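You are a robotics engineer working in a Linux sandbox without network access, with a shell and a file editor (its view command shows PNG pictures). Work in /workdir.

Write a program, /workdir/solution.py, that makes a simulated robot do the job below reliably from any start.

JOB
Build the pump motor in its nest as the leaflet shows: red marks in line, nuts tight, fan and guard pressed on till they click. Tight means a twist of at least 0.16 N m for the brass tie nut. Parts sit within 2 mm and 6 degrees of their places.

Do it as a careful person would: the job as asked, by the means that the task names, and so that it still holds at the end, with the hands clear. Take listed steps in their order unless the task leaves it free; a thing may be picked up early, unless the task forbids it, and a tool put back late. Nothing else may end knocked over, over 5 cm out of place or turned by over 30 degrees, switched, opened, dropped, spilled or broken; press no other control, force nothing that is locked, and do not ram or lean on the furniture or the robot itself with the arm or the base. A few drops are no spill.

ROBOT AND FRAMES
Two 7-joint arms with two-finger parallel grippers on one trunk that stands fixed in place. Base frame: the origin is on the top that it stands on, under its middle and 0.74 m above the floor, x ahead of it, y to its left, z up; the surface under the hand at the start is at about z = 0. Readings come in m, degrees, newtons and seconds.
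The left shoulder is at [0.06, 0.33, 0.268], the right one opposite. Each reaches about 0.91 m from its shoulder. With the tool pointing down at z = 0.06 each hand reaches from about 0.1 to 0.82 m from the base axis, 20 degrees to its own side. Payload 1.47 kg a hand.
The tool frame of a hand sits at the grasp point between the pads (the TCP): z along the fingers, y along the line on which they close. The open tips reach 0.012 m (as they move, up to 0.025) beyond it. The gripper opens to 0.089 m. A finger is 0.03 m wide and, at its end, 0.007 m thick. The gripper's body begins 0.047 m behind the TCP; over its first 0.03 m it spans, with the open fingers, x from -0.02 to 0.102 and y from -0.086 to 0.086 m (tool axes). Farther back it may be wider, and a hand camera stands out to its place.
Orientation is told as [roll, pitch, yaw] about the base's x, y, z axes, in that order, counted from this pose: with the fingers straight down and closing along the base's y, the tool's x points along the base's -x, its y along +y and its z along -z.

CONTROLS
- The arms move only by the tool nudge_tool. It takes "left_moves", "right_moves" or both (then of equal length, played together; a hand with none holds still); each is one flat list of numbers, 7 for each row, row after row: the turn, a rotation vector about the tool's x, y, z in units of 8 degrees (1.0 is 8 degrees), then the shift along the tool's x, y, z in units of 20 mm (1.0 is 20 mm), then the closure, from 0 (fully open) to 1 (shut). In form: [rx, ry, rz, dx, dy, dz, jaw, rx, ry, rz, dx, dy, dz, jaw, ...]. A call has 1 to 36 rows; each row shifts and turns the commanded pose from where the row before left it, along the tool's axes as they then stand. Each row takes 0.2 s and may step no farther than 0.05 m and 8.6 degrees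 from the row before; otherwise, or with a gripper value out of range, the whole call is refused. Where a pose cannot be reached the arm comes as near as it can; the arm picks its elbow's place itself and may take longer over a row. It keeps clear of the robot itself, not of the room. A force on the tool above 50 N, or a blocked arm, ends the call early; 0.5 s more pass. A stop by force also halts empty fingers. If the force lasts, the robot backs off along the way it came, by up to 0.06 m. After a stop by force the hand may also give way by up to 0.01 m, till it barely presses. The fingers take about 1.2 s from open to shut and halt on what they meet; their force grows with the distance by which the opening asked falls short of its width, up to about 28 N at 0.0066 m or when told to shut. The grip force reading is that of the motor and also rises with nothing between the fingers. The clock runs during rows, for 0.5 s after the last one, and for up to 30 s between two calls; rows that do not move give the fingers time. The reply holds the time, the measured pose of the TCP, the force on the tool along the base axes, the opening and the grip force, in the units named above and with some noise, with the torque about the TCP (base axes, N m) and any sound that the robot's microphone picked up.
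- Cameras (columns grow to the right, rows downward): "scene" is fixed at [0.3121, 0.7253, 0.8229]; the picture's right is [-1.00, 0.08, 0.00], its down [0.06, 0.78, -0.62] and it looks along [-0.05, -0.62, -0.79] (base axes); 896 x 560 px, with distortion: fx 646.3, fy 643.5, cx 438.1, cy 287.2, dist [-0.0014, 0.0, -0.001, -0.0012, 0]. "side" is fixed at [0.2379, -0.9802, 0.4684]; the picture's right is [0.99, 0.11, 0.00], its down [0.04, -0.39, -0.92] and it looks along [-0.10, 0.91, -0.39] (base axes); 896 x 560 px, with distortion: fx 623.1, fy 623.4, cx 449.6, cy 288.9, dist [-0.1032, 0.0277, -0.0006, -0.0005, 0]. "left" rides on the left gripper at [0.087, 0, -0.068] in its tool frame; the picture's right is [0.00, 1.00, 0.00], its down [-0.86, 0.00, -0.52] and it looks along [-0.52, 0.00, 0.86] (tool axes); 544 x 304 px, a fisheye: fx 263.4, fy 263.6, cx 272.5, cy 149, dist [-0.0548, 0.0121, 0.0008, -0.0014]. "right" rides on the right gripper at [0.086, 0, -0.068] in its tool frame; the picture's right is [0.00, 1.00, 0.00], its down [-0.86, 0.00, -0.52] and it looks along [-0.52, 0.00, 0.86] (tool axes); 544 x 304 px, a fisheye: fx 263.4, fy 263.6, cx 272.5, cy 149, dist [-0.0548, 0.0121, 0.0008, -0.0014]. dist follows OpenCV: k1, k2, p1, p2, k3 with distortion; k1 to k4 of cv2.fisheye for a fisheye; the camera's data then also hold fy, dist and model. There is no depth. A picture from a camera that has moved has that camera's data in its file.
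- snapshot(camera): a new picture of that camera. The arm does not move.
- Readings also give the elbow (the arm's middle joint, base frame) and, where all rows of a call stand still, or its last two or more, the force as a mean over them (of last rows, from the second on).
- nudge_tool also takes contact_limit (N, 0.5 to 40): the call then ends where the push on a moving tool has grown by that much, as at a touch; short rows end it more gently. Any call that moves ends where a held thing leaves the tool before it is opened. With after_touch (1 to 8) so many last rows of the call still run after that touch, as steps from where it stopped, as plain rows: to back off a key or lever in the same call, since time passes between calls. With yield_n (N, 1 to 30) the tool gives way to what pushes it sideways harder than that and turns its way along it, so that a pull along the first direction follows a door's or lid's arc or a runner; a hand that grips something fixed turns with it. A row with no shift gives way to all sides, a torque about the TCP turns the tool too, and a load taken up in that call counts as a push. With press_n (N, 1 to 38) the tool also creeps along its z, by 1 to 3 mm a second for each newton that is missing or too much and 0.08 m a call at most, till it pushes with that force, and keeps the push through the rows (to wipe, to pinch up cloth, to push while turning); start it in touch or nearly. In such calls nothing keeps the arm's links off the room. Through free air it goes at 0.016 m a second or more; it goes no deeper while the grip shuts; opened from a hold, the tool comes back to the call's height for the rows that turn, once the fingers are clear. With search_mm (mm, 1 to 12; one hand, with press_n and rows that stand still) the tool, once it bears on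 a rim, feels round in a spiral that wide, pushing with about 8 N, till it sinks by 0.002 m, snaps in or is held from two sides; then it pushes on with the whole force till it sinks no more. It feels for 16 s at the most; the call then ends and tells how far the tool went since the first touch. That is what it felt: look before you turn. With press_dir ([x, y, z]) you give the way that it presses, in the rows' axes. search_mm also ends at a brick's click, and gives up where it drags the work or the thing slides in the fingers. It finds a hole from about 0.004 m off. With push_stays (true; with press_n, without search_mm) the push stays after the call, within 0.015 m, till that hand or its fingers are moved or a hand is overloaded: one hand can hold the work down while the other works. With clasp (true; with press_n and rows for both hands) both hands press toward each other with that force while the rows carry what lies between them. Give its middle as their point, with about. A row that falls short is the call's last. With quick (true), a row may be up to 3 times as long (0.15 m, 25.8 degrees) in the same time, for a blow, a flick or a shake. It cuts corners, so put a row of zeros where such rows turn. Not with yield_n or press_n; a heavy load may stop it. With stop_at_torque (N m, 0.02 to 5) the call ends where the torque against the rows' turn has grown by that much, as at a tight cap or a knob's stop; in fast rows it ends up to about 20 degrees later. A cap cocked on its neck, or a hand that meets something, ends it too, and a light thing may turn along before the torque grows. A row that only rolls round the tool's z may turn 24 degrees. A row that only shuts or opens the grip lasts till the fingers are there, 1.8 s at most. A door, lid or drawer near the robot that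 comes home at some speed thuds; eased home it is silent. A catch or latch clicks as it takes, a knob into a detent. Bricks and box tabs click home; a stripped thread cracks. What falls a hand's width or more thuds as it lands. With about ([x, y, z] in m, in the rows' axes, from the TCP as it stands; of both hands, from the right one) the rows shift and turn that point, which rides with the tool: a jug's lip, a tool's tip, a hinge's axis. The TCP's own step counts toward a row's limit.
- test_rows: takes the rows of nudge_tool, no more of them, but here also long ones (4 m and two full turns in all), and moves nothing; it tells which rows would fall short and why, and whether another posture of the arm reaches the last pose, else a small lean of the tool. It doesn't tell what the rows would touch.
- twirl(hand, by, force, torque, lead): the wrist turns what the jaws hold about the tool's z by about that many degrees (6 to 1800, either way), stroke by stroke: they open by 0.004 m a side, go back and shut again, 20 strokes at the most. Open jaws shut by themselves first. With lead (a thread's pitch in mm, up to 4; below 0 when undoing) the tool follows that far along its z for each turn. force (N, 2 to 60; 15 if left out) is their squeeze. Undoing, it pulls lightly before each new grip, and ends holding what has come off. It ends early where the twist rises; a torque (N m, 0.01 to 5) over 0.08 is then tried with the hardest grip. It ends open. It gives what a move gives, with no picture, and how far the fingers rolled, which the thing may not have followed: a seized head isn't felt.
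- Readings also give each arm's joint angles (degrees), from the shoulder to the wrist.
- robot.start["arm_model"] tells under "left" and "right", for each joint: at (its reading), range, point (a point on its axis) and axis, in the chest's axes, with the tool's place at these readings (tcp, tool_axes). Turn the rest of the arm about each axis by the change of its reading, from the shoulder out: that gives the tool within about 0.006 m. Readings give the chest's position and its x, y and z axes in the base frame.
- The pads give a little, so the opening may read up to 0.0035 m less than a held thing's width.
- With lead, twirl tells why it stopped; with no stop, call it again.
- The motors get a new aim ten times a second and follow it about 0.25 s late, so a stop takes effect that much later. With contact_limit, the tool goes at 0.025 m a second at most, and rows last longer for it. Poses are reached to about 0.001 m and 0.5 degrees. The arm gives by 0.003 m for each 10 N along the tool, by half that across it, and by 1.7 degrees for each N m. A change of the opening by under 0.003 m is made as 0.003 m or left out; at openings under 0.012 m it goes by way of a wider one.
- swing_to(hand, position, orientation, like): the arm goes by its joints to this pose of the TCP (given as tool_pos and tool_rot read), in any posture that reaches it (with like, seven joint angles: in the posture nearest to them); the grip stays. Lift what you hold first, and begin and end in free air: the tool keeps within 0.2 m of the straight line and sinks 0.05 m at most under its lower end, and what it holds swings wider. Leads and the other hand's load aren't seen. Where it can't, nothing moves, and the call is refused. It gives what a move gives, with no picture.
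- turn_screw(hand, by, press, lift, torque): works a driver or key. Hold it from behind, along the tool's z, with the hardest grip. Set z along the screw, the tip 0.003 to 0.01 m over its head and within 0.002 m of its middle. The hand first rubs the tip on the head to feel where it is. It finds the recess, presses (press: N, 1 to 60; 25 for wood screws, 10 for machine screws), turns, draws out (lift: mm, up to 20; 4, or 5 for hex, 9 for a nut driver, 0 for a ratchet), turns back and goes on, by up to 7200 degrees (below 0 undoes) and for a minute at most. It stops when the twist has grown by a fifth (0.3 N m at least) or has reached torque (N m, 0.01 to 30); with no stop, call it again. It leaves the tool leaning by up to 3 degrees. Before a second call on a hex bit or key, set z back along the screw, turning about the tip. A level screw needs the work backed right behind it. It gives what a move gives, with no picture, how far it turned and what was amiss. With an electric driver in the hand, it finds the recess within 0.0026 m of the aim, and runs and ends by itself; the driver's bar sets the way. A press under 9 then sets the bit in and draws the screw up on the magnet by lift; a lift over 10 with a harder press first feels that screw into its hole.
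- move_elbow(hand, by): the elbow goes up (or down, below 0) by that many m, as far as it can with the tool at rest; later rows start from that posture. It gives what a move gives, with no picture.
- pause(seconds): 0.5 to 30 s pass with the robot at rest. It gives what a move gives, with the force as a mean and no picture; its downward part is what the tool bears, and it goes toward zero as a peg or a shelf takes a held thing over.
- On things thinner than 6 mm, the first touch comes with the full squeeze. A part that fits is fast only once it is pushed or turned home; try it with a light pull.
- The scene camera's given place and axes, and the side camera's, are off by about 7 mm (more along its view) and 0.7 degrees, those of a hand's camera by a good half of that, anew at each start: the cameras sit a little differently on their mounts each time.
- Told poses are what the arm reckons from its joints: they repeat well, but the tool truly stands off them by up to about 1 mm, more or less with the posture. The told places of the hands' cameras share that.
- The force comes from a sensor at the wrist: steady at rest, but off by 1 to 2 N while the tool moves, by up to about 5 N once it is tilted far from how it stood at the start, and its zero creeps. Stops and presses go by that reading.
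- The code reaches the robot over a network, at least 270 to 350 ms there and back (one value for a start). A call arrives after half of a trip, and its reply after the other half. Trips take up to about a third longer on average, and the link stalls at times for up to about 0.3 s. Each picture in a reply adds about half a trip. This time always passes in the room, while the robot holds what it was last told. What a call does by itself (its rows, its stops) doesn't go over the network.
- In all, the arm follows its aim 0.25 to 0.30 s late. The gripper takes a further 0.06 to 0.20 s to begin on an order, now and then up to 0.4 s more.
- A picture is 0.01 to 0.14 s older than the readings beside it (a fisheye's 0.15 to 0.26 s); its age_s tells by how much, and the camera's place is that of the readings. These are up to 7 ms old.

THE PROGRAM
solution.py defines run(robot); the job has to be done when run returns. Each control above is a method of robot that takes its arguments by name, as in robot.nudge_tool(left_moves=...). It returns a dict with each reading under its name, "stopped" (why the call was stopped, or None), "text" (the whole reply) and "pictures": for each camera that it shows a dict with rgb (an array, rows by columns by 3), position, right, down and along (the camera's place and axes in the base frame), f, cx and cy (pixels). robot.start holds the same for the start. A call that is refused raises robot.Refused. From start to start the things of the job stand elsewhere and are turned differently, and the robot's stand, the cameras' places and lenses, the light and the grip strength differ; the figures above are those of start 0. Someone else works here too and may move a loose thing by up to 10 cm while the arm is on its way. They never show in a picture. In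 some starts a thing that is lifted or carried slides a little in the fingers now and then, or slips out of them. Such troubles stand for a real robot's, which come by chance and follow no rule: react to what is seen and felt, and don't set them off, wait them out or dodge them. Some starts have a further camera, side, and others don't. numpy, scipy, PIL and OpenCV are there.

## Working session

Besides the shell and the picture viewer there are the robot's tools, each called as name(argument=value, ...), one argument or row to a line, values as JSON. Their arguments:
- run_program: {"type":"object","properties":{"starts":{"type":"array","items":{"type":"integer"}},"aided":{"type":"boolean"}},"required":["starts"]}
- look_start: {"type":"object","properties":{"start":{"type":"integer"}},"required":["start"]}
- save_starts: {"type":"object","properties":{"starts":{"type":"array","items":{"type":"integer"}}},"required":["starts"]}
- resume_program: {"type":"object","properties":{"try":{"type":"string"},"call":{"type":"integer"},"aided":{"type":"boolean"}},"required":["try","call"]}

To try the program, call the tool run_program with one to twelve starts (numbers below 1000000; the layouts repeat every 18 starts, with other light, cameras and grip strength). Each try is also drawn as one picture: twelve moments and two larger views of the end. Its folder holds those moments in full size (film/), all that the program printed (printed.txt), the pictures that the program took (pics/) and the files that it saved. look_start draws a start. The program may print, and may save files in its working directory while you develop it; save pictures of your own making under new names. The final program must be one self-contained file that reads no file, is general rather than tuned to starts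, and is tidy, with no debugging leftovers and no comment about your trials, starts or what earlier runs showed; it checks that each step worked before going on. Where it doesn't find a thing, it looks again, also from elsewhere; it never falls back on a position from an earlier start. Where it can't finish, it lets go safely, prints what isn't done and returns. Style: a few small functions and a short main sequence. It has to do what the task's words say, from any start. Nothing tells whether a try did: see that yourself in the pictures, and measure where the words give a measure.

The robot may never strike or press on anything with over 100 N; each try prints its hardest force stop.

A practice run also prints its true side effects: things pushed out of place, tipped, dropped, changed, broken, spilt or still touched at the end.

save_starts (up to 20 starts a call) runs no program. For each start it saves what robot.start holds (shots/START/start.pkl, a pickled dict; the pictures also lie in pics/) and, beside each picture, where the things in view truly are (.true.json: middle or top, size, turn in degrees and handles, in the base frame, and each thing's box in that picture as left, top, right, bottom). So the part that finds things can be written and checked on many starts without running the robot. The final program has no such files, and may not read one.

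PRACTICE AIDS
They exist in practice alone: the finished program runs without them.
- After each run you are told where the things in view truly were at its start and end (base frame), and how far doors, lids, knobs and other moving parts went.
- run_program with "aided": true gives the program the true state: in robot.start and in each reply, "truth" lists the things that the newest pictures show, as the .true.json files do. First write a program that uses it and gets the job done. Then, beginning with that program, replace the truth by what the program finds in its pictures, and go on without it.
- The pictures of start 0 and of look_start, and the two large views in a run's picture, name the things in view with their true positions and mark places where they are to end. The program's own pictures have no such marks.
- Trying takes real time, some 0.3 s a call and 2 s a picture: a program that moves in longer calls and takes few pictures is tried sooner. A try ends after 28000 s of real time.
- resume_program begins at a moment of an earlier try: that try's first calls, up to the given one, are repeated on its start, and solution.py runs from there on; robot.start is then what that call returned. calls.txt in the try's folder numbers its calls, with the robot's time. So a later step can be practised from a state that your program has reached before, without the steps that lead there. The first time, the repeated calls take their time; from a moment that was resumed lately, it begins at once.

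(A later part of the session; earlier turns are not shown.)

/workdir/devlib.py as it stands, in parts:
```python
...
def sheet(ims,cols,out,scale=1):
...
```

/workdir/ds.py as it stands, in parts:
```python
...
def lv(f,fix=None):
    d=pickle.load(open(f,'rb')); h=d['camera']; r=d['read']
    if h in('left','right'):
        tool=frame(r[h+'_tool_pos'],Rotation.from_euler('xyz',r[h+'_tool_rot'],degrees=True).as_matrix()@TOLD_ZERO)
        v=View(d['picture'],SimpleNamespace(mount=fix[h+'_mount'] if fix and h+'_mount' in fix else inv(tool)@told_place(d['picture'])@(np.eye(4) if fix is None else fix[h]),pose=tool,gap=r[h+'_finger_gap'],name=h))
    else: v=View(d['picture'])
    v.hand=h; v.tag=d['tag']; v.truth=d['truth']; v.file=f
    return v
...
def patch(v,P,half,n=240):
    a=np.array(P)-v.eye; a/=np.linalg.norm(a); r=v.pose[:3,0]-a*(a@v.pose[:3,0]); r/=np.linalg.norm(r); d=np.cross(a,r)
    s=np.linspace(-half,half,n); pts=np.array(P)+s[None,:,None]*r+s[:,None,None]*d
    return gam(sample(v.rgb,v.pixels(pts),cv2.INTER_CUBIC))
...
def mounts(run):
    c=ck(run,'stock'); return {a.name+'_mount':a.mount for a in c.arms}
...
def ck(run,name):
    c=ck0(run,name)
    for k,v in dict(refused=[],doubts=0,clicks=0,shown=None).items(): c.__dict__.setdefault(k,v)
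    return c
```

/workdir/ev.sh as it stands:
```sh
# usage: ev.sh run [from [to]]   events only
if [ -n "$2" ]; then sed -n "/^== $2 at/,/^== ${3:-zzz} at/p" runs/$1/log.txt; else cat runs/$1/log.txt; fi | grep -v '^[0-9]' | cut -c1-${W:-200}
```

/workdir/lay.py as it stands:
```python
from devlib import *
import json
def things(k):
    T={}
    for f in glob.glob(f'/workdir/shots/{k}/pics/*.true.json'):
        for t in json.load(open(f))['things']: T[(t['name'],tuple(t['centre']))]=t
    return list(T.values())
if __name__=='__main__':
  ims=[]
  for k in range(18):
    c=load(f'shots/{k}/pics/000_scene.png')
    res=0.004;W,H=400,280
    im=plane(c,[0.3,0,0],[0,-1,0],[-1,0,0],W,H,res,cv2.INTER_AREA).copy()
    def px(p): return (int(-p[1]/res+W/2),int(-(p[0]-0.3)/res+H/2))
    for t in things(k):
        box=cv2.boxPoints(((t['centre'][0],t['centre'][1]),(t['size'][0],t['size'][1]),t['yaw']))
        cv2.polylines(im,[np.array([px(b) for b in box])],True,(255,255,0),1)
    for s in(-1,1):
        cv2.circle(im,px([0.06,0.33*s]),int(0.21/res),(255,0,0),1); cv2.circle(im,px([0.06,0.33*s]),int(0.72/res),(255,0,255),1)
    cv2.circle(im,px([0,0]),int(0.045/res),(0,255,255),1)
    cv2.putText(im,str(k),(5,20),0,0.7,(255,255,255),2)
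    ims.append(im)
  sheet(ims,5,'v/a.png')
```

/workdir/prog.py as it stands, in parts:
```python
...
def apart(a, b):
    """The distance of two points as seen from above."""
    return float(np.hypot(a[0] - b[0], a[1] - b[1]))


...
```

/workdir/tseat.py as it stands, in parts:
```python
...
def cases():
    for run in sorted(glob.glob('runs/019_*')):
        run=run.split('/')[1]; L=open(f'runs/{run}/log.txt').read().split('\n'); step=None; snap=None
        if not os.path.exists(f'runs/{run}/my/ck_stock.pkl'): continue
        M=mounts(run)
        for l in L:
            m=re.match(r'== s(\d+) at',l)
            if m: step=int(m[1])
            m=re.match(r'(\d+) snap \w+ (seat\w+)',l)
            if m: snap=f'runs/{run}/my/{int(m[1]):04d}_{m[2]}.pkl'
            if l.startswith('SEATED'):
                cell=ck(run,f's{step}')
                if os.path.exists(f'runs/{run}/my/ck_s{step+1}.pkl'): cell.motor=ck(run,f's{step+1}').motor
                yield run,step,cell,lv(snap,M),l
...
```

```bash
cd /workdir && awk '$1+0>=421 && $1+0<=470 {p=1} $1+0>470 {p=0} p' runs/023_start81/log.txt | cut -c1-190 | head -70; awk '$1+0>=255 && $1+0<=326 {p=1} $1+0>326 {p=0} p' runs/023_start81/log.txt | cut -c1-150 | grep -v test | tail -60
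```

```text
421 829.8 nudge r  p[298.5 40.4 147.6] r[0.0 -0.1 -147.8] F[0.2 -0.1 0.5] g32.0  
422 831.0 nudge r  p[297.1 40.3 160.5] r[0.0 -0.1 -147.8] F[0.0 -0.5 -0.1] g32.0  
423 832.6 nudge r  p[276.5 1.6 159.7] r[0.0 0.0 -147.8] F[0.2 -0.3 0.2] g32.0  
424 test every row is in reach
425 835.3 swing r  p[189.8 -0.1 159.9] r[0.1 0.1 -119.2] F[0.1 0.2 0.4] g32.0 q[67 -17 2 146 0 51 7] 
426 test every row is in reach
427 836.9 nudge r  p[189.7 -0.2 159.9] r[0.2 0.1 -119.2] F[0.1 -0.03 0.4] g32.0  
428 snap right linerotor
429 840.3 nudge r contact=10 p[210.9 37.5 160.5] r[-0.3 -0.1 -119.2] F[0.1 -0.4 0.4] g32.0  
430 841.8 nudge r contact=10 p[211.7 39.1 146.9] r[0.2 0.0 -119.2] F[0.0 -0.1 0.2] g32.0  
431 843.1 nudge r  p[211.7 39.1 147.0] r[0.1 0.0 -119.2] F[0.1 -0.21 0.45] g32.0  
432 snap right linerotor
MOTOR 0.48 [-0.1  1. ] -0.1
MOTOR 0.41 [0.  0.7] 0.3
433 845.1 nudge r  p[211.7 39.1 147.0] r[0.1 0.0 -119.2] F[0.12 -0.25 0.44] g36.9  
434 847.3 nudge r contact=10 p[210.5 39.3 119.2] r[0.2 0.0 -119.2] F[0.1 -0.3 0.5] g36.9  
435 849.8 nudge r contact=4 p[212.0 39.3 107.7] r[-0.1 0.0 -118.9] F[0.13 -0.33 0.51] g36.9  
436 851.2 nudge r  p[212.1 39.4 107.7] r[-0.1 0.0 -118.9] F[0.11 -0.29 0.48] g28.9  
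437 853.8 nudge r  p[212.0 39.4 107.5] r[0.0 0.0 -59.0] F[-0.1 -0.2 0.6] g28.9  
438 855.8 nudge r  p[211.7 39.4 107.9] r[-0.1 0.0 -59.1] F[-0.94 -0.51 1.59] g21.3  
439 859.7 nudge r stop_at=0.175 p[211.1 40.8 108.8] r[-0.4 -0.4 -178.8] F[-2.9 -0.8 4.6] g21.3  
440 861.6 nudge r  p[211.1 40.7 108.8] r[-0.4 -0.4 -178.9] F[-0.08 -0.29 0.46] g28.1  
441 865.7 nudge r  p[213.1 38.2 106.6] r[0.2 -0.2 -58.7] F[1.7 -0.8 2.5] g28.1  
442 867.6 nudge r  p[212.7 38.7 107.2] r[0.1 -0.1 -58.8] F[0.58 -0.01 3.14] g21.3  
443 871.7 nudge r stop_at=0.175 p[210.6 39.7 107.3] r[-0.4 -0.2 -178.7] F[-3.3 1.7 4.7] g20.8 q[55 -2 12 142 1 40 65] 
444 873.4 nudge r  p[210.3 39.5 107.3] r[-0.3 -0.2 -178.7] F[0.11 -0.23 0.58] g28.9 q[55 -2 12 142 1 40 65] 
445 877.4 nudge r  p[214.3 38.1 106.4] r[0.0 0.0 -58.9] F[0.3 -0.6 1.0] g29.1  
446 879.1 nudge r  p[213.8 38.8 107.1] r[-0.1 0.0 -59.0] F[-0.48 -1.2 3.23] g20.8  
447 883.0 nudge r stop_at=0.175 p[210.4 40.6 107.3] r[0.0 -0.2 -178.8] F[-3.9 0.6 4.4] g20.8 q[51 -2 16 141 1 41 66] 
448 885.2 nudge r  p[210.5 40.6 107.6] r[0.0 -0.2 -178.8] F[0.1 -0.42 0.5] g28.9 q[51 -2 16 141 1 41 66] 
449 889.4 nudge r  p[214.2 38.4 106.0] r[0.3 -0.1 -58.9] F[1.4 -2.2 4.7] g29.1 q[52 -2 15 142 0 40 -54] 
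450 891.1 nudge r  p[213.2 39.0 106.5] r[0.2 0.0 -58.6] F[-0.27 -1.54 5.71] g20.8 q[52 -2 15 142 1 40 -54] 
451 895.3 nudge r stop_at=0.175 p[210.3 40.2 106.9] r[-0.2 -0.2 -179.0] F[-4.6 1.2 5.4] g20.8 q[48 -2 20 142 2 41 66] 
452 897.3 nudge r  p[210.3 40.1 106.9] r[-0.2 -0.2 -178.9] F[0.27 -0.24 0.73] g28.9 q[48 -2 20 142 2 41 65] 
453 901.5 nudge r  p[215.1 37.7 105.5] r[0.2 -0.4 -59.3] F[1.0 -2.1 4.8] g27.6 q[49 -2 18 142 0 41 -54] 
454 903.3 nudge r  p[213.7 37.8 106.5] r[-0.2 0.0 -59.0] F[-0.02 -1.41 4.88] g21.3 q[49 -2 18 142 1 41 -55] 
455 907.3 nudge r stop_at=0.175 p[209.9 40.1 106.6] r[-0.2 -0.1 -178.9] F[-5.5 0.2 5.8] g21.3 q[45 -2 22 142 2 40 66] 
456 909.6 nudge r  p[209.9 39.8 106.9] r[-0.3 0.0 -178.8] F[0.29 -0.19 0.52] g28.1 q[46 -3 22 142 2 40 65] 
457 913.6 nudge r  p[215.9 38.4 105.4] r[0.2 -0.5 -59.4] F[2.5 -2.2 5.3] g28.3 q[46 -2 21 141 0 41 -53] 
458 915.7 nudge r  p[214.2 38.2 105.9] r[-0.3 -0.1 -59.1] F[-0.39 -2.77 8.0] g20.8 q[46 -2 21 141 1 41 -54] 
459 920.0 nudge r stop_at=0.175 p[208.8 40.4 105.9] r[-0.3 0.1 -178.6] F[-7.2 -0.3 8.2] g21.3 q[44 -2 25 142 2 40 66] 
460 922.2 nudge r  p[208.6 40.7 106.6] r[-0.2 0.0 -178.6] F[0.43 -0.21 0.43] g28.1 q[44 -2 25 142 2 40 65] 
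461 926.4 nudge r  p[214.7 37.2 101.6] r[0.0 -0.2 -59.6] F[0.0 -1.2 0.8] g28.1 q[44 -2 23 142 1 40 -54] 
462 928.2 nudge r  p[215.1 37.5 101.2] r[0.0 -0.3 -59.7] F[0.47 -1.3 0.09] g0.0 q[44 -2 23 142 1 40 -54] 
463 932.2 nudge r stop_at=0.175 p[212.0 39.7 105.6] r[-0.1 -0.4 -178.7] F[0.5 -0.2 -0.2] g0.0 q[41 -2 26 141 2 41 65] 
464 933.9 nudge r  p[211.7 39.4 105.8] r[-0.1 -0.4 -178.6] F[0.26 -1.02 0.42] g28.9 q[41 -2 26 142 2 41 64] 
465 938.0 nudge r  p[211.9 39.4 105.8] r[0.0 -0.1 -59.1] F[-0.1 -0.8 -0.1] g28.9 q[43 -2 24 142 1 41 -54] 
466 939.7 nudge r  p[211.8 39.3 105.7] r[0.0 -0.1 -59.1] F[0.29 -0.34 0.01] g0.0 q[43 -2 24 142 1 41 -54] 
467 943.6 nudge r stop_at=0.175 p[212.2 39.2 105.7] r[-0.1 -0.1 -179.2] F[0.5 -0.3 -0.1] g0.0 q[40 -2 28 142 2 40 65] 
468 945.4 nudge r  p[212.6 39.0 105.8] r[0.0 -0.1 -179.1] F[0.5 -0.86 0.2] g30.7 q[40 -2 28 142 2 40 65] 
469 947.0 nudge r  p[211.0 39.6 146.9] r[-0.1 -0.1 -179.1] F[0.4 -0.1 -0.1] g30.7 q[40 -8 27 139 5 48 63] heard: thud
470 948.1 nudge r  p[211.2 37.0 160.3] r[-0.1 -0.1 -179.1] F[0.3 0.0 -0.2] g30.7 q[40 -10 27 138 6 51 62] 
276 551.5 nudge r  p[298.4 40.9 109.4] r[0.4 -0.3 -179.4] F[-0.4 -0.55 1.26] g28.3 q[34 5 23 132 -3 43 59] 
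277 555.6 nudge r  p[298.7 40.8 109.0] r[-0.4 -0.3 -59.1] F[-0.4 -0.1 0.5] g28.3 q[28 6 30 132 -4 43 -60] 
278 557.6 nudge r  p[298.7 40.8 109.0] r[-0.4 -0.3 -59.3] F[-0.56 -0.14 0.61] g20.3 q[28 6 30 132 -4 43 -60] 
279 562.3 nudge r stop_at=0.175 p[298.0 40.5 109.2] r[0.2 0.2 -179.2] F[-0.6 -0.1 -0.9] g20.3 q[34 5 23 133 -3 43 59] 
280 565.0 nudge r  p[298.2 40.9 109.6] r[0.3 0.2 -179.2] F[-0.29 -0.11 -0.04] g28.3 q[34 5 23 133 -3 43 59] 
281 568.9 nudge r  p[298.5 41.1 109.4] r[-0.5 -0.2 -59.2] F[-0.3 0.0 0.5] g28.3 q[27 6 30 132 -4 44 -60] 
282 571.0 nudge r  p[298.6 41.1 109.5] r[-0.5 -0.3 -59.4] F[-0.08 0.08 0.61] g20.3 q[27 6 30 132 -4 44 -60] 
283 575.0 nudge r stop_at=0.175 p[298.6 40.9 109.1] r[0.2 -0.3 -179.2] F[-0.4 -0.3 0.5] g20.3 q[34 5 24 132 -3 43 59] 
284 576.3 nudge r  p[298.6 40.9 109.1] r[0.2 -0.3 -179.1] F[-0.32 -0.15 0.32] g30.4 q[34 5 24 132 -3 43 58] 
285 577.8 nudge r  p[297.8 41.0 148.5] r[0.4 -0.3 -179.2] F[-0.6 -0.6 0.0] g30.4 q[34 1 24 130 0 50 57] 
286 579.0 nudge r  p[299.0 42.0 160.1] r[0.5 -0.2 -179.2] F[-0.2 -0.1 0.2] g30.4 q[33 0 24 129 0 52 56] 
287 580.8 nudge r  p[277.7 2.6 160.2] r[0.4 -0.2 -179.2] F[-0.4 0.0 0.3] g30.4 q[33 -9 23 138 4 51 52] 
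288 581.9 nudge r  p[277.9 2.9 160.3] r[0.5 -0.3 -179.1] F[-0.35 -0.03 0.3] g30.4 q[33 -9 23 138 4 51 52] 
289 snap right seatnut
MOTOR 0.55 [-0.6 -0.7] 0.5
SEATED nut True TRUE shiel 0.5,-0.7 z10 y-1 t0; stato 0.5,-0.7 z18 y119 t0; crank 0.5,-0.7 z51 y-1 t0; nut 0.1,43.3 z79 y76 t0
== s4 at call 289 cpu 12
290 584.0 nudge r  p[277.8 2.9 160.2] r[0.5 -0.3 -179.2] F[-0.35 -0.08 0.28] g36.4 q[33 -9 23 138 4 51 52] 
292 586.5 swing r  p[396.6 -77.6 162.5] r[0.0 0.0 -150.0] F[-0.5 -0.6 0.5] g36.4 q[26 -4 11 133 1 51 6] 
OVER nut right rank 0 lean 0 heading 30 crowd 0.0
294 588.1 nudge r  p[396.3 -77.3 162.1] r[0.1 0.0 -150.0] F[-0.41 -0.22 0.25] g36.4  
295 snap right takenut
CONFIRM 1.91 nut [396.2 -76.6 0.0] y0 t0 ERR 0.2,0.4,0.0
296 593.5 nudge r contact=10 p[396.2 -76.9 69.5] r[0.1 0.0 -150.1] F[-0.4 -0.3 0.4] g36.4  
297 594.7 nudge r  p[396.1 -76.9 69.7] r[0.1 0.0 -150.0] F[-0.28 -0.28 0.2] g36.4  
298 snap right takenut
CONFIRM 1.82 nut [396.3 -76.9 0.2] y-0 t0 ERR 0.3,0.1,0.2
299 597.7 nudge r contact=5 p[396.0 -76.7 39.2] r[0.1 0.0 -150.0] F[-0.3 -0.3 0.2] g36.4  
300 599.5 nudge r contact=5 p[396.1 -77.2 29.3] r[-0.2 0.0 -150.0] F[-0.2 -0.4 0.2] g36.4  
301 601.5 nudge r  p[396.1 -76.9 29.4] r[-0.2 0.0 -150.0] F[-0.29 -0.3 0.19] g20.3  
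302 603.1 nudge r  p[396.8 -77.5 69.4] r[-0.2 0.0 -150.0] F[-0.3 -0.2 -0.3] g20.3  
303 604.8 nudge r  p[396.7 -77.1 126.1] r[-0.2 0.2 -150.0] F[0.0 -0.2 0.4] g0.0  stopped in row 5 (right hand): the held thing left the tool; the comm
304 607.0 nudge r  p[396.7 -77.2 126.1] r[-0.2 0.0 -150.0] F[-0.24 -0.25 0.14] g0.0  
305 608.9 nudge r  p[396.7 -77.2 126.0] r[-0.2 0.0 -150.0] F[-0.24 -0.28 0.14] g26.8  
PRINT Trying again: the brass tie nut slipped out of the fingers.
306 610.4 nudge r  p[396.4 -77.2 162.8] r[-0.2 0.1 -150.0] F[-0.2 -0.2 0.2] g26.8  
307 612.0 swing r  p[396.2 -77.0 220.1] r[-0.2 0.1 -150.0] F[-0.2 0.0 0.1] g26.8 q[36 -9 1 128 0 61 7] 
308 613.6 swing r  p[346.0 -106.2 219.9] r[0.0 20.1 -150.2] F[-0.4 0.0 0.1] g26.8 q[38 -35 1 156 -4 39 13] 
309 615.1 swing r  p[346.4 -106.4 152.9] r[0.1 19.9 -150.1] F[-0.4 0.0 0.0] g26.8 q[37 -26 2 163 -6 24 14] 
310 616.2 nudge r  p[346.5 -106.3 152.7] r[0.1 19.9 -150.2] F[-0.33 -0.04 0.03] g26.8  
311 snap right inspnut
INSPECT nut [ 0.397 -0.077] 1.82 nut [396.4 -77.7 -0.0] y-0 t0 ERR 0.4,0.3,-0.0
LOCATED nut [396.4 -77.7 -0.0] y-0 t0 ERR 0.4,0.3,-0.0
312 618.4 nudge r  p[346.5 -106.3 152.7] r[0.1 19.9 -150.1] F[-0.3 0.02 0.0] g36.9  
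314 620.5 swing r  p[396.5 -77.2 162.7] r[0.1 0.1 -149.9] F[0.0 -0.3 0.1] g36.9 q[38 -4 -1 133 0 51 7] 
OVER nut right rank 0 lean 0 heading 30 crowd 0.0
316 622.0 nudge r  p[396.2 -77.5 162.4] r[0.2 0.2 -150.0] F[-0.09 -0.35 0.0] g36.9  
317 snap right takenut
CONFIRM 1.90 nut [396.5 -77.6 -0.0] y-0 t0 ERR 0.5,0.4,-0.0
318 627.5 nudge r contact=10 p[396.0 -77.5 68.7] r[-0.2 -0.2 -149.9] F[-0.2 -0.2 0.2] g36.9  
319 628.7 nudge r  p[396.1 -77.4 69.0] r[-0.2 -0.2 -149.9] F[-0.22 -0.2 0.22] g36.9  
320 snap right takenut
CONFIRM 1.85 nut [396.6 -77.9 0.2] y0 t0 ERR 0.6,0.1,0.2
321 631.7 nudge r contact=5 p[396.5 -77.7 39.6] r[-0.2 -0.2 -149.9] F[0.0 -0.2 0.3] g36.9  
322 633.9 nudge r contact=5 p[396.5 -78.9 29.8] r[0.2 0.2 -149.9] F[-0.1 -0.2 0.3] g36.9  
323 635.8 nudge r  p[396.5 -78.9 29.9] r[0.1 0.2 -149.9] F[-0.2 -0.13 0.32] g20.3  
324 637.6 nudge r  p[396.7 -77.6 69.5] r[0.2 0.2 -149.9] F[-0.1 -0.2 0.1] g0.0  stopped in row 3 (right hand): the held thing left the tool; the comma
325 639.8 nudge r  p[396.7 -77.7 69.3] r[0.2 0.2 -149.9] F[-0.17 -0.21 0.11] g0.0  
326 641.5 nudge r  p[396.7 -77.6 69.2] r[0.2 0.2 -149.9] F[-0.14 -0.19 0.08] g26.8  
PRINT Trying again: the brass tie nut slipped out of the fingers.
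```

```bash
cd /workdir && ls runs | tr '\n' ' ' | cut -c1-1500; echo; for f in runs/01[5-9]*/log.txt runs/02*/log.txt; do n=$(grep -c "slipped out" $f); t=$(grep -c "^TAKEN" $f); s=$(grep -c "slid in" $f); echo "$(dirname $f | cut -c6-) takes=$t slips=$n slid=$s"; done | awk '{printf "%s | ", $0} NR%3==0{print ""}'
```

```text
002_start2 003_start0 004_start0 004_start9 005_start0 006_start12 006_start14 006_start15 006_start7 006_start8 006_start9 007_start17 007_start6 007_start7 007_start8 008_start6 009_start0 009_start1 010_start18 010_start20 010_start22 010_start25 010_start29 010_start31 010_start32 010_start33 010_start34 011_start17 011_start9 012_start1 012_start17 012_start6 014_start0 015_start0 016_start0 016_start4 016_start7 017_start55 017_start56 017_start57 017_start58 017_start59 017_start60 017_start62 017_start63 017_start65 017_start70 018_start0 018_start18 018_start36 018_start54 019_start72 019_start74 019_start75 019_start76 019_start79 019_start80 019_start82 019_start83 019_start85 019_start86 019_start87 019_start88 020_start117 020_start27 020_start45 020_start63 020_start81 020_start9 020_start99 021_start72 021_start75 021_start76 021_start79 021_start81 021_start82 021_start83 021_start85 021_start86 021_start87 021_start88 022_start72 022_start75 022_start79 022_start81 022_start82 022_start83 022_start86 022_start87 022_start88 023_start75 023_start81 023_start82 023_start83 023_start86 023_start87 023_start88 

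015_start0 takes=0 slips=0 slid=0 | 016_start0 takes=9 slips=0 slid=3 | 016_start4 takes=0 slips=0 slid=0 | 
016_start7 takes=12 slips=0 slid=5 | 017_start55 takes=27 slips=0 slid=0 | 017_start56 takes=2 slips=0 slid=0 | 
017_start57 takes=1 slips=0 slid=0 | 017_start58 takes=14 slips=0 slid=0 | 017_start59 takes=1 slips=0 slid=0 | 
017_start60 takes=12 slips=0 slid=0 | 017_start62 takes=8 slips=0 slid=0 | 017_start63 takes=18 slips=1 slid=1 | 
017_start65 takes=10 slips=1 slid=0 | 017_start70 takes=15 slips=0 slid=0 | 018_start0 takes=0 slips=0 slid=0 | 
018_start18 takes=0 slips=0 slid=0 | 018_start36 takes=0 slips=0 slid=0 | 018_start54 takes=0 slips=0 slid=0 | 
019_start72 takes=7 slips=0 slid=0 | 019_start74 takes=2 slips=0 slid=0 | 019_start75 takes=8 slips=0 slid=1 | 
019_start76 takes=19 slips=0 slid=0 | 019_start79 takes=21 slips=0 slid=1 | 019_start80 takes=18 slips=0 slid=1 | 
019_start82 takes=5 slips=1 slid=0 | 019_start83 takes=8 slips=0 slid=0 | 019_start85 takes=18 slips=0 slid=0 | 
019_start86 takes=3 slips=0 slid=0 | 019_start87 takes=22 slips=1 slid=1 | 019_start88 takes=7 slips=0 slid=0 | 
020_start117 takes=0 slips=0 slid=0 | 020_start27 takes=0 slips=0 slid=0 | 020_start45 takes=0 slips=0 slid=0 | 
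020_start63 takes=0 slips=0 slid=0 | 020_start81 takes=0 slips=0 slid=0 | 020_start9 takes=0 slips=0 slid=0 | 
020_start99 takes=0 slips=0 slid=0 | 021_start72 takes=0 slips=0 slid=0 | 021_start75 takes=0 slips=0 slid=0 | 
021_start76 takes=0 slips=0 slid=0 | 021_start79 takes=0 slips=0 slid=0 | 021_start81 takes=0 slips=0 slid=0 | 
021_start82 takes=0 slips=0 slid=0 | 021_start83 takes=0 slips=0 slid=0 | 021_start85 takes=0 slips=0 slid=0 | 
021_start86 takes=0 slips=0 slid=0 | 021_start87 takes=0 slips=0 slid=0 | 021_start88 takes=0 slips=0 slid=0 | 
022_start72 takes=0 slips=0 slid=0 | 022_start75 takes=0 slips=0 slid=0 | 022_start79 takes=0 slips=0 slid=0 | 
022_start81 takes=0 slips=0 slid=0 | 022_start82 takes=0 slips=0 slid=0 | 022_start83 takes=0 slips=0 slid=0 | 
022_start86 takes=0 slips=0 slid=0 | 022_start87 takes=0 slips=0 slid=0 | 022_start88 takes=0 slips=0 slid=0 | 
023_start75 takes=2 slips=0 slid=0 | 023_start81 takes=5 slips=2 slid=0 | 023_start82 takes=2 slips=1 slid=0 | 
023_start83 takes=2 slips=0 slid=0 | 023_start86 takes=1 slips=0 slid=0 | 023_start87 takes=2 slips=2 slid=0 | 
023_start88 takes=2 slips=0 slid=0 | 
```

```bash
cd /workdir && for f in runs/01[5-9]*/log.txt runs/02*/log.txt; do awk -v f=$f '/the held thing left the tool/{last=$0} /^[0-9]+ [0-9.]+ (nudge|swing)/{prev=cur; cur=$0} /slipped out/{w=1; print substr(f,6,13), substr($0,25,30), "|", substr(last,1,60)} w&&/^LOCATED/{print "     ->", substr($0,1,130); w=0}' $f; done
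```

```text
017_start63/l piston rod slipped out of the  | 635 1434.7 nudge r  p[2.8 -136.5 87.2] r[0.2 -9.2 -49.8] F[1
     -> LOCATED rod [3.6 -137.1 3.7] y131 t10 ERR 0.4,-0.8,0.4 y-0.2
017_start65/l black-sealed bearing slipped o | 249 496.4 nudge r  p[45.4 148.9 162.3] r[0.2 0.1 30.2] F[0.0
     -> LOCATED black [62.2 96.3 0.0] y0 t0 ERR 0.2,0.3,0.0
019_start82/l black-sealed bearing slipped o | 227 423.1 nudge l  p[361.8 -29.9 67.1] r[0.0 0.2 130.1] F[-0
     -> LOCATED black [359.3 -29.6 0.0] y0 t0 ERR 0.3,0.4,0.0
019_start87/l crankcase slipped out of the f | 396 709.6 nudge r  p[204.6 -556.8 86.8] r[0.0 -0.1 167.2] F[
     -> LOCATED crank [202.9 -565.4 0.1] y-103 t0 ERR 1.0,-0.6,0.1 y0.1
023_start81/l brass tie nut slipped out of t | 303 604.8 nudge r  p[396.7 -77.1 126.1] r[-0.2 0.2 -150.0] F
     -> LOCATED nut [396.4 -77.7 -0.0] y-0 t0 ERR 0.4,0.3,-0.0
023_start81/l brass tie nut slipped out of t | 324 637.6 nudge r  p[396.7 -77.6 69.5] r[0.2 0.2 -149.9] F[-
     -> LOCATED nut [382.8 -49.6 -0.1] y-0 t0 ERR -0.2,-0.6,-0.1 truetilt 180 c[0.383, -0.049, 0.007]
023_start82/l spacer slipped out of the fing | 152 259.9 nudge r contact=10 p[340.3 -50.2 126.8] r[-0.2 -0.
023_start87/l brass tie nut slipped out of t | 175 285.7 nudge r  p[199.3 -29.9 118.9] r[0.1 0.1 -115.3] F[
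     -> LOCATED nut [213.4 -35.0 -0.1] y-0 t0 ERR -0.6,1.0,-0.1 truetilt 180 c[0.214, -0.036, 0.007]
023_start87/l tie nut slipped out of the fin | 201 325.1 swing r  p[225.3 -7.7 164.2] r[-0.1 -0.2 -81.9] F[
```

```bash
cd /workdir && cat sh1.py; cat ds.py; cat tfall.py; ls runs/023_start81 runs/023_start81/my | head -40
```

```text
"""usage: sh1.py out run:call ...   whole pictures, side by side"""
import sys; from ds import *
ims=[]
for a in sys.argv[2:]:
    run,ns=a.split(':')
    for n in ns.split(','):
        f=glob.glob(f'runs/{run}/my/{int(n):04d}_*.pkl')[0]; v=lv(f); im=gam(v.rgb).copy(); cv2.putText(im,f'{run[-2:]}:{n} {v.tag}',(4,14),0,0.45,(255,255,0),1); ims.append(im)
sheet(ims,3 if len(ims)>4 else 2,f'v/{sys.argv[1]}.png')
from prog import *
import pickle,glob
from types import SimpleNamespace
from devlib import sheet
from lay import things
np.set_printoptions(precision=4,suppress=True,linewidth=200)
def lv(f,fix=None):
    d=pickle.load(open(f,'rb')); h=d['camera']; r=d['read']
    if h in('left','right'):
        tool=frame(r[h+'_tool_pos'],Rotation.from_euler('xyz',r[h+'_tool_rot'],degrees=True).as_matrix()@TOLD_ZERO)
        v=View(d['picture'],SimpleNamespace(mount=fix[h+'_mount'] if fix and h+'_mount' in fix else inv(tool)@told_place(d['picture'])@(np.eye(4) if fix is None else fix[h]),pose=tool,gap=r[h+'_finger_gap'],name=h))
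    else: v=View(d['picture'])
    v.hand=h; v.tag=d['tag']; v.truth=d['truth']; v.file=f
    return v
def views(run,pat,fix=None): return [lv(f,fix) for f in sorted(glob.glob(f'/workdir/runs/{run}/my/*_{pat}.pkl'))]
def gam(im,g=0.7): return (255*(np.clip(im,0,255)/255)**g).astype(np.uint8)
def patch(v,P,half,n=240):
    a=np.array(P)-v.eye; a/=np.linalg.norm(a); r=v.pose[:3,0]-a*(a@v.pose[:3,0]); r/=np.linalg.norm(r); d=np.cross(a,r)
    s=np.linspace(-half,half,n); pts=np.array(P)+s[None,:,None]*r+s[:,None,None]*d
    return gam(sample(v.rgb,v.pixels(pts),cv2.INTER_CUBIC))
NAMES={'end shield':SHIELD,'black-sealed bearing':BEARING,'small stator':STATOR,'small rotor':ROTOR,'brass spacer':SPACER,'flanged crankcase':CRANKCASE,'weighted eccentric':ECCENTRIC,'red-sealed bearing':RED_BEARING,'piston rod':ROD,'blue collar':COLLAR,'brass tie nut':NUT,'white fan':FAN,'four-legged guard':GUARD}
def true_pose(t):
    k=NAMES[t['name']]; P=upright([*t['centre'][:2],t['foot_top_z'][0]],t['yaw'])
    if k is ROD: return upright([*t['centre'][:2],0],t['yaw'])@frame([0.0195,0,0.0033],turn([0,1,0],9.6))
    P=P@upright([{CRANKCASE:.009,ECCENTRIC:-.004}.get(k,0),0,0])
    return P if k.period else upright(P[:3,3])
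RUNS=['010_start%d'%k for k in (18,20,22,25,29,31,32,33,34)]
def cal(run): return pickle.load(open(f'/workdir/runs/{run}/cal.pkl','rb'))
def parts(k,N): return [t for t in things(k%18) if t['name'] in NAMES and apart(t['centre'],N[:3,3])<0.75]

def ck0(run,name):
    import wrap
    return wrap.U(open(f'/workdir/runs/{run}/my/ck_{name}.pkl','rb')).load()[1]
def mounts(run):
    c=ck(run,'stock'); return {a.name+'_mount':a.mount for a in c.arms}
def draw(v,things,S=3,half=0.06,n=360,centre=None):
    """a patch round the first thing with the things' outlines"""
    c=v.pixels(things[0].centre if centre is None else centre); r=half*v.picture['f']/norm(v.eye-things[0].centre); k=n/(2*r)
    M=np.array([[k,0,n/2-k*c[0]],[0,k,n/2-k*c[1]]]); im=gam(cv2.warpAffine(v.rgb,M,(n,n),flags=cv2.INTER_CUBIC))
    for t,col in zip(things,[(255,255,0),(255,0,255),(0,255,255)]):
        for p in v.pixels(carry(t.pose,t.kind.outline[:,:3])): cv2.circle(im,np.round(M@[*p,1]).astype(int),1,col,-1)
    return im
def ck(run,name):
    c=ck0(run,name)
    for k,v in dict(refused=[],doubts=0,clicks=0,shown=None).items(): c.__dict__.setdefault(k,v)
    return c
import sys; sys.path.insert(0,'/workdir')
from off import *
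import off
off.LIMIT=70
def job(a):
    k,name,i=a; kind=getattr(prog,name); s=one(k,((kind,),i)); tag=kind.name.split()[-1][:3]
    return f'{k} {name} {i} tilt{tilt_of(kind.any_way[1:][i]):.0f} '+s.split()[1]+' '+' '.join(w for w in s.split() if w.startswith(tag+':'))+' '+(s[s.index('TROUBLE'):] if 'TROUBLE' in s else '')
J=[]
for name in 'SHIELD BEARING STATOR ROTOR SPACER CRANKCASE NUT ECCENTRIC RED_BEARING ROD COLLAR FAN GUARD'.split():
    kind=getattr(prog,name)
    for i,p in enumerate(kind.any_way[1:]):
        if tilt_of(p)>60: J.append((len(J)%2*8+9,name,i))
from multiprocessing import Pool
for r in Pool(2).imap(job,J): print(r[:200],flush=True)
runs/023_start81:
calls.txt
film
film.png
log.txt
my
pics
printed.txt
solution.py

runs/023_start81/my:
0005_cal.pkl
0008_cal.pkl
0011_cal.pkl
0014_cal.pkl
0017_cal.pkl
0020_cal.pkl
0028_cal.pkl
0031_cal.pkl
0034_cal.pkl
0037_cal.pkl
0040_cal.pkl
0043_cal.pkl
0048_survey.pkl
0051_survey.pkl
0054_survey.pkl
0057_survey.pkl
0061_survey.pkl
0065_survey.pkl
0068_survey.pkl
0071_survey.pkl
0077_survey.pkl
0083_survey.pkl
0088_survey.pkl
0095_takeshiel.pkl
0098_takeshiel.pkl
0108_lineshiel.pkl
0112_lineshiel.pkl
0122_seatshiel.pkl
0131_takestato.pkl
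```

```bash
cd /workdir && cat > t1.py <<'E'
from ds import *
run='023_start81'; fx=mounts(run) if glob.glob(f'runs/{run}/my/ck_stock.pkl') else {a.name+'_mount':a.mount for a in ck(run,'s1').arms}
ims=[]
for n in (311,295,298,330,336,339,349,353):
    v=lv(glob.glob(f'runs/{run}/my/{n:04d}_*.pkl')[0],fx)
    t=min([t for t in v.truth if t['name']=='brass tie nut'],key=lambda t:apart(t['centre'],v.tool[:3,3]))
    im=patch(v,t['centre'],0.022,300); cv2.putText(im,f"{n} t{t['tilt']}",(4,14),0,0.5,(255,255,0),1); ims.append(im)
sheet(ims,4,'v/a.png')
E
python t1.py
```

```text
(no output)
```

View /workdir/v/a.png

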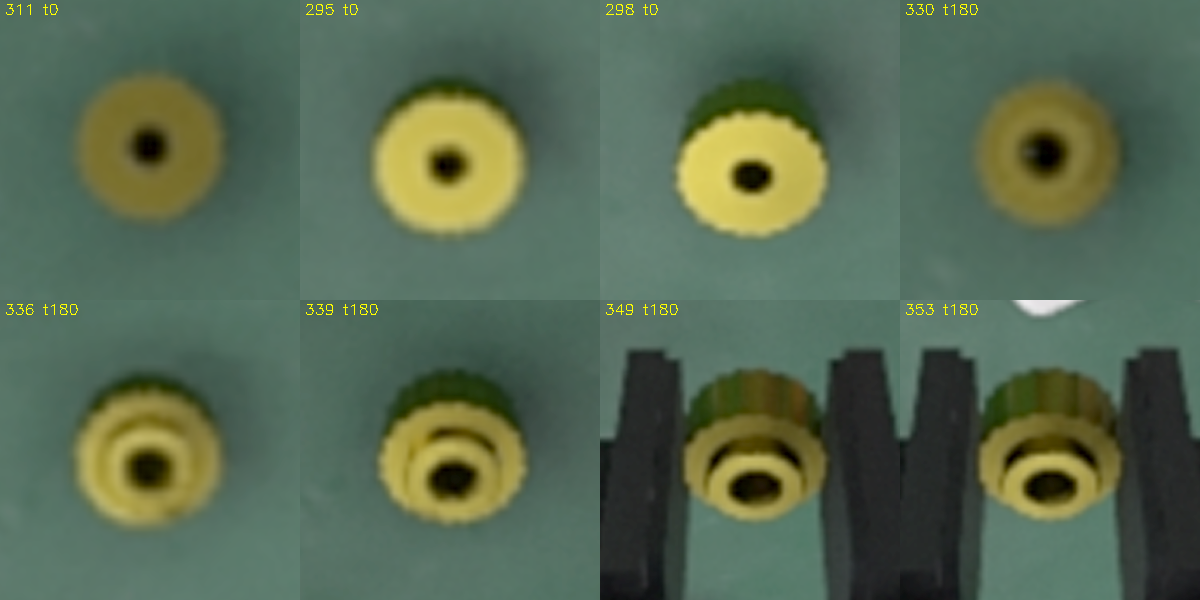

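```bash
cd /workdir && awk '$1+0>=143 && $1+0<=175 {p=1} $1+0>175 {p=0} p' runs/023_start82/log.txt | cut -c1-130 | grep -v test | head -40; echo; sh ev.sh 023_start87 | cut -c1-150 | head -60
```

```text
143 248.7 nudge r contact=5 p[340.1 -51.0 33.3] r[-0.3 -0.3 -135.1] F[-0.2 -0.1 0.1] g32.0  
144 250.5 nudge r  p[340.0 -51.0 33.2] r[-0.3 -0.3 -135.1] F[-0.06 -0.04 0.21] g15.9  
145 252.0 nudge r  p[339.8 -51.3 70.0] r[-0.3 -0.3 -135.1] F[0.4 0.2 -0.3] g15.9  
146 254.2 nudge r  p[341.0 -51.0 167.8] r[-0.2 -0.3 -135.2] F[0.0 0.2 0.2] g15.9  
TAKEN right space [341.1 -50.8 134.8] y-105 t0 ERR -0.9,0.2,-0.2
148 255.7 swing r  p[340.4 -50.0 165.7] r[-0.2 -0.3 -135.1] F[-0.2 -0.1 -0.3] g15.9 q[41 -9 4 138 1 52 -1] 
150 257.1 nudge r  p[340.4 -50.1 165.8] r[-0.2 -0.3 -135.2] F[-0.08 -0.02 -0.27] g15.9  
151 snap right asidespace
152 259.9 nudge r contact=10 p[340.3 -50.2 126.8] r[-0.2 -0.4 -135.2] F[0.0 -0.3 0.1] g0.0  heard: thud | stopped in row 9 (right 
153 262.0 nudge r  p[340.3 -50.1 126.8] r[-0.2 -0.3 -135.2] F[-0.05 -0.16 0.22] g0.0  
154 263.4 nudge r  p[340.3 -50.1 126.8] r[-0.2 -0.3 -135.2] F[-0.04 -0.14 0.24] g22.0  
PRINT STOPPED the brass spacer slipped out of the fingers 0
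== end at call 154 cpu 13
155 264.9 nudge r  p[340.8 -49.8 166.2] r[-0.2 -0.2 -135.2] F[-0.3 0.0 -0.4] g22.0  
156 267.2 swing r  p[445.8 -508.9 271.3] r[-0.2 -0.1 155.1] F[0.2 0.3 0.2] g22.0 q[-25 -10 0 120 0 70 0] 
157 269.7 swing r  p[23.1 -748.2 380.0] r[0.0 0.2 85.1] F[0.2 0.2 0.0] g22.0 q[-91 -11 -3 104 -1 87 0] 

nest [ 0.205 -0.22 ] 0 leaflet [ 0.534 -0.26 ] 6
CAL 5 [ 0.205  -0.2102] 0.1 0.82
CAL 5 [ 0.2052 -0.2098] -0.8 0.8
INSPECT nut [ 0.001 -0.414] 1.93 nut [-0.4 -414.3 -0.0] y0 t0 ERR 0.6,-0.3,-0.0
LOCATED nut [-0.4 -414.3 -0.0] y0 t0 ERR 0.6,-0.3,-0.0
== fnut at call 71 cpu 8
OVER nut right rank 1 lean -15 heading -120 crowd 0.0
CONFIRM 1.89 nut [-1.2 -413.7 -0.0] y-0 t0 ERR -0.2,0.3,-0.0
CONFIRM 1.75 nut [-0.9 -413.9 0.4] y-0 t0 ERR 0.1,0.1,0.4
PRINT Trying again: the fingers didn't close on the brass tie nut.
OVER nut right rank 1 lean -20 heading -75 crowd 0.0
CONFIRM 1.84 nut [-1.7 -414.4 0.4] y-0 t0 ERR -0.7,-0.4,0.4
CONFIRM 0.83 nut [3.3 -416.9 5.4] y-1 t31 ERR 4.3,-2.9,5.4
PRINT Trying again: the brass tie nut lies otherwise than it seemed.
OVER nut right rank 1 lean -8 heading 179 crowd 0.01
CONFIRM 1.18 nut [-2.9 -408.6 5.7] y-1 t30 ERR -1.9,5.4,5.7
CONFIRM 1.39 nut [-2.6 -414.0 1.3] y4 t5 ERR -1.6,0.0,1.3
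PRINT Trying again: the brass tie nut lies otherwise than it seemed.
OVER nut right rank 1 lean -18 heading -163 crowd 0.0
CONFIRM 1.79 nut [-2.9 -412.9 1.3] y4 t6 ERR -1.9,1.1,1.3
CONFIRM 1.47 nut [-0.3 -414.5 0.3] y4 t0 ERR 0.7,-0.5,0.3
PRINT Trying again: the brass tie nut lies otherwise than it seemed.
OVER nut right rank 1 lean -40 heading -101 crowd 0.0
CONFIRM 1.46 nut [-2.5 -413.7 0.3] y4 t0 ERR -1.5,0.3,0.3
CONFIRM 1.08 nut [-0.9 -413.4 0.4] y4 t0 ERR 0.1,0.6,0.4
TAKEN right nut [-22.2 -446.0 133.8] y4 t0 ERR -0.2,1.0,0.8
OVER nut right rank 0 lean 0 heading 65 crowd 0.0
CONFIRM 1.93 nut [200.0 -29.1 0.0] y170 t0 ERR -0.0,-0.1,0.0
CONFIRM 1.77 nut [199.4 -29.1 0.3] y170 t0 ERR -0.6,-0.1,0.3
PRINT Trying again: the brass tie nut slipped out of the fingers.
INSPECT nut [ 0.199 -0.03 ] 1.59 nut [213.4 -35.0 -0.1] y-0 t0 ERR -0.6,1.0,-0.1 truetilt 180 c[0.214, -0.036, 0.007]
LOCATED nut [213.4 -35.0 -0.1] y-0 t0 ERR -0.6,1.0,-0.1 truetilt 180 c[0.214, -0.036, 0.007]
OVER nut right rank 0 lean 0 heading 60 crowd 0.0
CONFIRM 1.72 nut [214.6 -34.3 -0.1] y-0 t0 ERR 0.6,1.7,-0.1 truetilt 180 c[0.214, -0.036, 0.007]
CONFIRM 1.40 nut [214.5 -33.9 -0.2] y-0 t0 ERR 0.5,2.1,-0.2 truetilt 180 c[0.214, -0.036, 0.007]
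TAKEN right nut [214.2 -33.9 132.5] y-0 t0 ERR 1.2,1.1,-0.5 truetilt 180 c[0.213, -0.035, 0.14]
PRINT STOPPED the brass tie nut slipped out of the fingers 0
== end at call 203 cpu 17
```

```bash
cd /workdir && cat off.py
```

```text
"""offline flow test: kinematic robot, perception replaced by truth"""
import sys,time,collections; sys.path.insert(0,'/workdir')
import prog
from ds import *
NESTS=pickle.load(open('/workdir/nests.pkl','rb'))
class Fake:
    class Refused(Exception): pass
    def __init__(s,k):
        s.start=pickle.load(open(f'/workdir/shots/{k}/start.pkl','rb')); s.r=dict(s.start); s.r['text']=''; s.r['stopped']=None; s.n=collections.Counter(); s.width=0; s.bad=[]
    def put(s,hand,pose,joints):
        s.r=dict(s.r); s.r[hand+'_tool_pos']=pose[:3,3].copy(); s.r[hand+'_tool_rot']=Rotation.from_matrix(pose[:3,:3]@TOLD_ZERO).as_euler('xyz',degrees=True); s.r[hand+'_joint angles']=joints
    def swing_to(s,hand,position,orientation,like):
        s.n['swing']+=1
        s.put(hand,frame(position,Rotation.from_euler('xyz',orientation,degrees=True).as_matrix()@TOLD_ZERO),like); return s.r
    def nudge_tool(s,left_moves=None,right_moves=None,**kw):
        s.n['nudge']+=1; arm=s.cell.arms[left_moves is None]; rows=np.reshape(left_moves or right_moves,(-1,7)); P=arm.pose
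        assert len(rows)<=36
        for r in rows:
            assert norm(r[3:6])*0.02<=0.05 and norm(r[:3])*8<=8.6
            P=P@frame(r[3:6]*0.02,turn(r[:3],8))
        if kw.get('contact_limit',0)>20: P=arm.pose
        j=arm.solve(P,arm.joints.astype(float))
        if j is None or (j<arm.limits[:,0]).any() or (j>arm.limits[:,1]).any(): s.bad.append(('ik',P[:3,3].round(3))); j=arm.joints
        s.put(arm.name,P,j); s.r[arm.name+'_finger_gap']=s.width if rows[-1,6]==1 else 0.089*(1-rows[-1,6]); s.r['text']='heard: snap' if kw.get('contact_limit',0)>20 else ''; return s.r
    def test_rows(s,**kw):
        assert len(list(kw.values())[0])<=252
        return dict(text='')
    def twirl(s,**kw): return dict(s.r,text='stopped: rose to the torque',**{'fingers rolled':900})
def true6(t):
    P=true_pose(t)
    if t['tilt']>3 and NAMES[t['name']] is ECCENTRIC:
        th=Thing(ECCENTRIC,upright(P[:3,3]*[1,1,0],t['yaw'])@frame([0,0,0],turn(direction(TILTDIR),t['tilt']))); return shifted(th.pose,-th.balls[:,2].min()*UP)
    return P
TILTDIR=0; LIMIT=40
def stub():
    prog.Arm.look=lambda s:SimpleNamespace(arm=s,tool=s.pose)
    prog.Cell.screen=lambda s,v,t=None:v
    prog.judge=prog.measure=lambda v,t:(1,t)
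    prog.fit_part=lambda v,t,*a:(1,t)
    prog.sight_load=lambda v,l:l
    prog.sight_motor=lambda c,v,h=None:(1,c.motor)
    prog.seated=lambda *a:True
    import itertools; A=itertools.cycle([0,9,0,0,0]); prog.mark_angle=lambda *a:next(A)
    prog.calibrate=lambda V,N:(V[0].arm.mount,N,1)
def settle(t):
    if t.aslant<30: return t.levelled
    z=t.pose[:3,2]
    if t.aslant>150: R=turn(np.cross(z,-UP)/(norm(np.cross(z,UP))+1e-9),180-tilt_of(t.pose))
    else: a=np.cross(UP,z); R=turn(a/norm(a),90-tilt_of(t.pose))
    th=Thing(t.kind,frame(t.position,R@t.pose[:3,:3])); return Thing(t.kind,shifted(th.pose,-th.balls[:,2].min()*UP))
def make(k):
    f=Fake(k); cell=Cell(f); f.cell=cell; find_nest(cell); cell.nest=upright(cell.nest[:3,3],round(yaw_of(cell.nest)/45)*45)
    T=[Thing(NAMES[t['name']],true6(t)) for t in things(k) if t['name'] in NAMES and apart(t['centre'],cell.nest[:3,3])<0.75]
    q=carry(inv(cell.nest),CHART); cell.covered[:]=(np.abs(q[...,1])>0.62)|(q[...,0]<-0.33)|(q[...,0]>0.24)|((np.abs(q[...,0])<0.068)&(np.abs(q[...,1])<0.055))
    for x,y,r,a,b in np.concatenate([t.cylinders for t in T]+[cell.obstacles()]):
        if a<0.06: cell.covered[np.hypot(CHART[...,0]-x,CHART[...,1]-y)<r]=1
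    return f,cell,T
def one(k,fall=None):
    stub(); t0=time.time(); f,cell,T=make(k); out=[]
    look=Cell.look_at; miss=[]
    def look_at(s,target,*a,**kw):
        v=look(s,target,*a,**kw)
        if v is None: miss.append('X')
        return v
    def locate(cell,kind,survey=()):
        src=cell.lost if any(t.kind is kind for t in cell.lost) else T
        t=next(t for t in src if t.kind is kind); src.remove(t)
        if src is cell.lost: t=settle(t)
        look_at(cell,t.centre*[1,1,0]); cell.things.append(t); return t
    prog.locate=locate
    ro=prog.reach_over
    def reach_over(cell,thing):
        thing,tk=ro(cell,thing); f.width=thing.kind.width*MM; P=tk.thing.pose@tk.grasp
        back=apart(tk.way.poses[1][:3,3],P[:3,3]); side=apart(tk.way.gate[:3,3],tk.way.poses[0][:3,3])
        out.append(f"{thing.kind.name.split()[-1][:3]}:{tk.way.arm.name[0]}"+(f'*{tk.rank}/{lean_of(P[2,:3]):.0f}' if tk.rank else '')+(f'b{back*1e3:.0f}' if back>0.002 else '')+(f's{side*1e3:.0f}' if side>0.002 else '')); return thing,tk
    prog.reach_over=reach_over
    cell.look_at=lambda *a,**kw:look_at(cell,*a,**kw)
    import signal,traceback
    def alarm(*a): raise Trouble('TIMEOUT in '+'>'.join(x.name for x in traceback.extract_stack() if 'prog' in x.filename))
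    signal.signal(signal.SIGALRM,alarm); signal.alarm(LIMIT)
    try:
        calibrate_cameras(cell); miss.append('|')
        for spot in carry(cell.nest,SURVEY): cell.look_at(spot,0.145)
        miss.append('|')
        if fall:
            dice=np.random.default_rng(k)
            for i,t in enumerate(T):
                if t.kind in fall[0]: T[i]=Thing(t.kind,upright(t.position*[1,1,0],dice.uniform(0,360))@t.kind.any_way[1:][fall[1]])
        for step in sorted(STEPS,key=lambda s:-s.kind.height): locate(cell,step.kind)
        if not fall: persist(cell,lay_flat,STEPS[9])
        for step in STEPS[1:]: persist(cell,clear_nest,step)
        out.append('|')
        for step in STEPS: assemble(cell,step)
        clear_hands(cell)
    except Trouble as e: out.append('TROUBLE '+str(e))
    prog.reach_over=ro; signal.alarm(0)
    return f'{k} {time.time()-t0:.0f}s {dict(f.n)} {"".join(miss)} bad{len(f.bad)} '+' '.join(out)
if __name__=='__main__':
    from multiprocessing import Pool
    for r in Pool(2).imap(one,[int(a) for a in sys.argv[1:]] or range(18)): print(r,flush=True)
```

```bash
cd /workdir && grep -n "snap" runs/023_start87/log.txt | grep takenut | cut -d: -f2 | tr '\n' ' '; awk '$1+0>=78 && $1+0<=100 {p=1} $1+0>100 {p=0} p' runs/023_start87/log.txt | cut -c1-190 | grep -v test
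```

```text
80 snap right takenut 83 snap right takenut 95 snap right takenut 98 snap right takenut 106 snap right takenut 109 snap right takenut 117 snap right takenut 120 snap right takenut 140 snap right takenut 143 snap right takenut 167 snap right takenut 170 snap right takenut 191 snap right takenut 194 snap right takenut 78 132.2 nudge r contact=10 p[-7.8 -426.3 163.5] r[-0.1 -15.0 59.9] F[0.3 0.3 -0.3] g36.7  
OVER nut right rank 1 lean -15 heading -120 crowd 0.0
79 133.3 nudge r  p[-7.8 -426.4 163.6] r[-0.1 -15.1 59.9] F[0.24 0.2 -0.2] g36.7  
80 snap right takenut
CONFIRM 1.89 nut [-1.2 -413.7 -0.0] y-0 t0 ERR -0.2,0.3,-0.0
81 138.9 nudge r contact=10 p[-7.1 -425.7 68.9] r[0.2 -14.9 60.2] F[0.2 0.6 0.4] g36.7 q[-94 -65 -45 181 -38 77 25] 
82 140.0 nudge r  p[-7.1 -425.7 69.0] r[0.3 -14.9 60.2] F[0.15 0.68 0.11] g36.7 q[-94 -65 -45 181 -38 77 25] 
83 snap right takenut
CONFIRM 1.75 nut [-0.9 -413.9 0.4] y-0 t0 ERR 0.1,0.1,0.4
84 142.1 nudge r contact=5 p[-7.5 -426.4 64.5] r[0.3 -14.8 60.2] F[0.2 -0.2 -0.1] g36.7 q[-92 -65 -49 181 -42 78 27] right hand out of reach, approached as far as the arm can: row 2 (row 2: 
85 145.8 nudge r contact=5 p[-7.2 -426.2 63.6] r[0.3 -14.9 60.2] F[0.5 0.6 -0.1] g36.7 q[-92 -65 -49 181 -42 77 27] 
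86 146.9 nudge r  p[-7.2 -426.2 63.6] r[0.3 -14.9 60.2] F[0.31 0.52 -0.06] g36.7 q[-92 -65 -49 181 -42 77 27] 
PRINT Trying again: the fingers didn't close on the brass tie nut.
87 148.1 nudge r  p[-7.6 -426.3 69.0] r[0.3 -14.8 60.2] F[0.5 0.5 -0.1] g36.7 q[-93 -65 -46 181 -40 78 26] 
88 150.3 nudge r  p[-8.9 -425.9 163.8] r[0.3 -14.7 60.3] F[0.1 0.6 0.0] g36.7 q[-94 -71 -26 170 -20 95 21] 
89 151.8 nudge r  p[-31.0 -458.5 163.9] r[0.3 -14.9 60.2] F[0.0 0.6 0.1] g36.7 q[-90 -59 -31 164 -22 86 21] 
91 155.6 swing r  p[-18.5 -460.3 163.7] r[0.2 -20.0 104.8] F[0.0 0.0 0.4] g36.7 q[-106 -52 0 166 -10 83 -28] 
93 158.6 nudge r contact=10 p[2.5 -425.7 164.0] r[-0.2 -20.0 105.1] F[0.5 -0.2 0.3] g36.7  
OVER nut right rank 1 lean -20 heading -75 crowd 0.0
94 159.7 nudge r  p[2.4 -425.8 164.1] r[-0.2 -20.0 105.1] F[0.27 -0.18 0.17] g36.7  
95 snap right takenut
CONFIRM 1.84 nut [-1.7 -414.4 0.4] y-0 t0 ERR -0.7,-0.4,0.4
96 165.2 nudge r contact=10 p[2.3 -425.6 68.8] r[-0.3 -20.0 105.0] F[0.4 0.0 0.2] g36.7 q[-76 -60 -39 181 -39 79 -1] 
97 166.3 nudge r  p[2.4 -425.6 68.8] r[-0.2 -20.0 105.0] F[0.02 0.08 0.09] g36.7 q[-76 -60 -39 181 -39 79 -1] 
98 snap right takenut
CONFIRM 0.83 nut [3.3 -416.9 5.4] y-1 t31 ERR 4.3,-2.9,5.4
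PRINT Trying again: the brass tie nut lies otherwise than it seemed.
99 169.3 nudge r  p[2.7 -425.5 164.2] r[-0.2 -20.0 105.1] F[-0.1 -0.2 -0.2] g36.7 q[-72 -70 -26 169 -25 100 -2] 
100 170.8 nudge r  p[-18.5 -460.7 163.5] r[0.1 -20.1 104.9] F[-0.2 0.0 0.0] g36.7 q[-70 -59 -32 164 -29 93 -3] 
```

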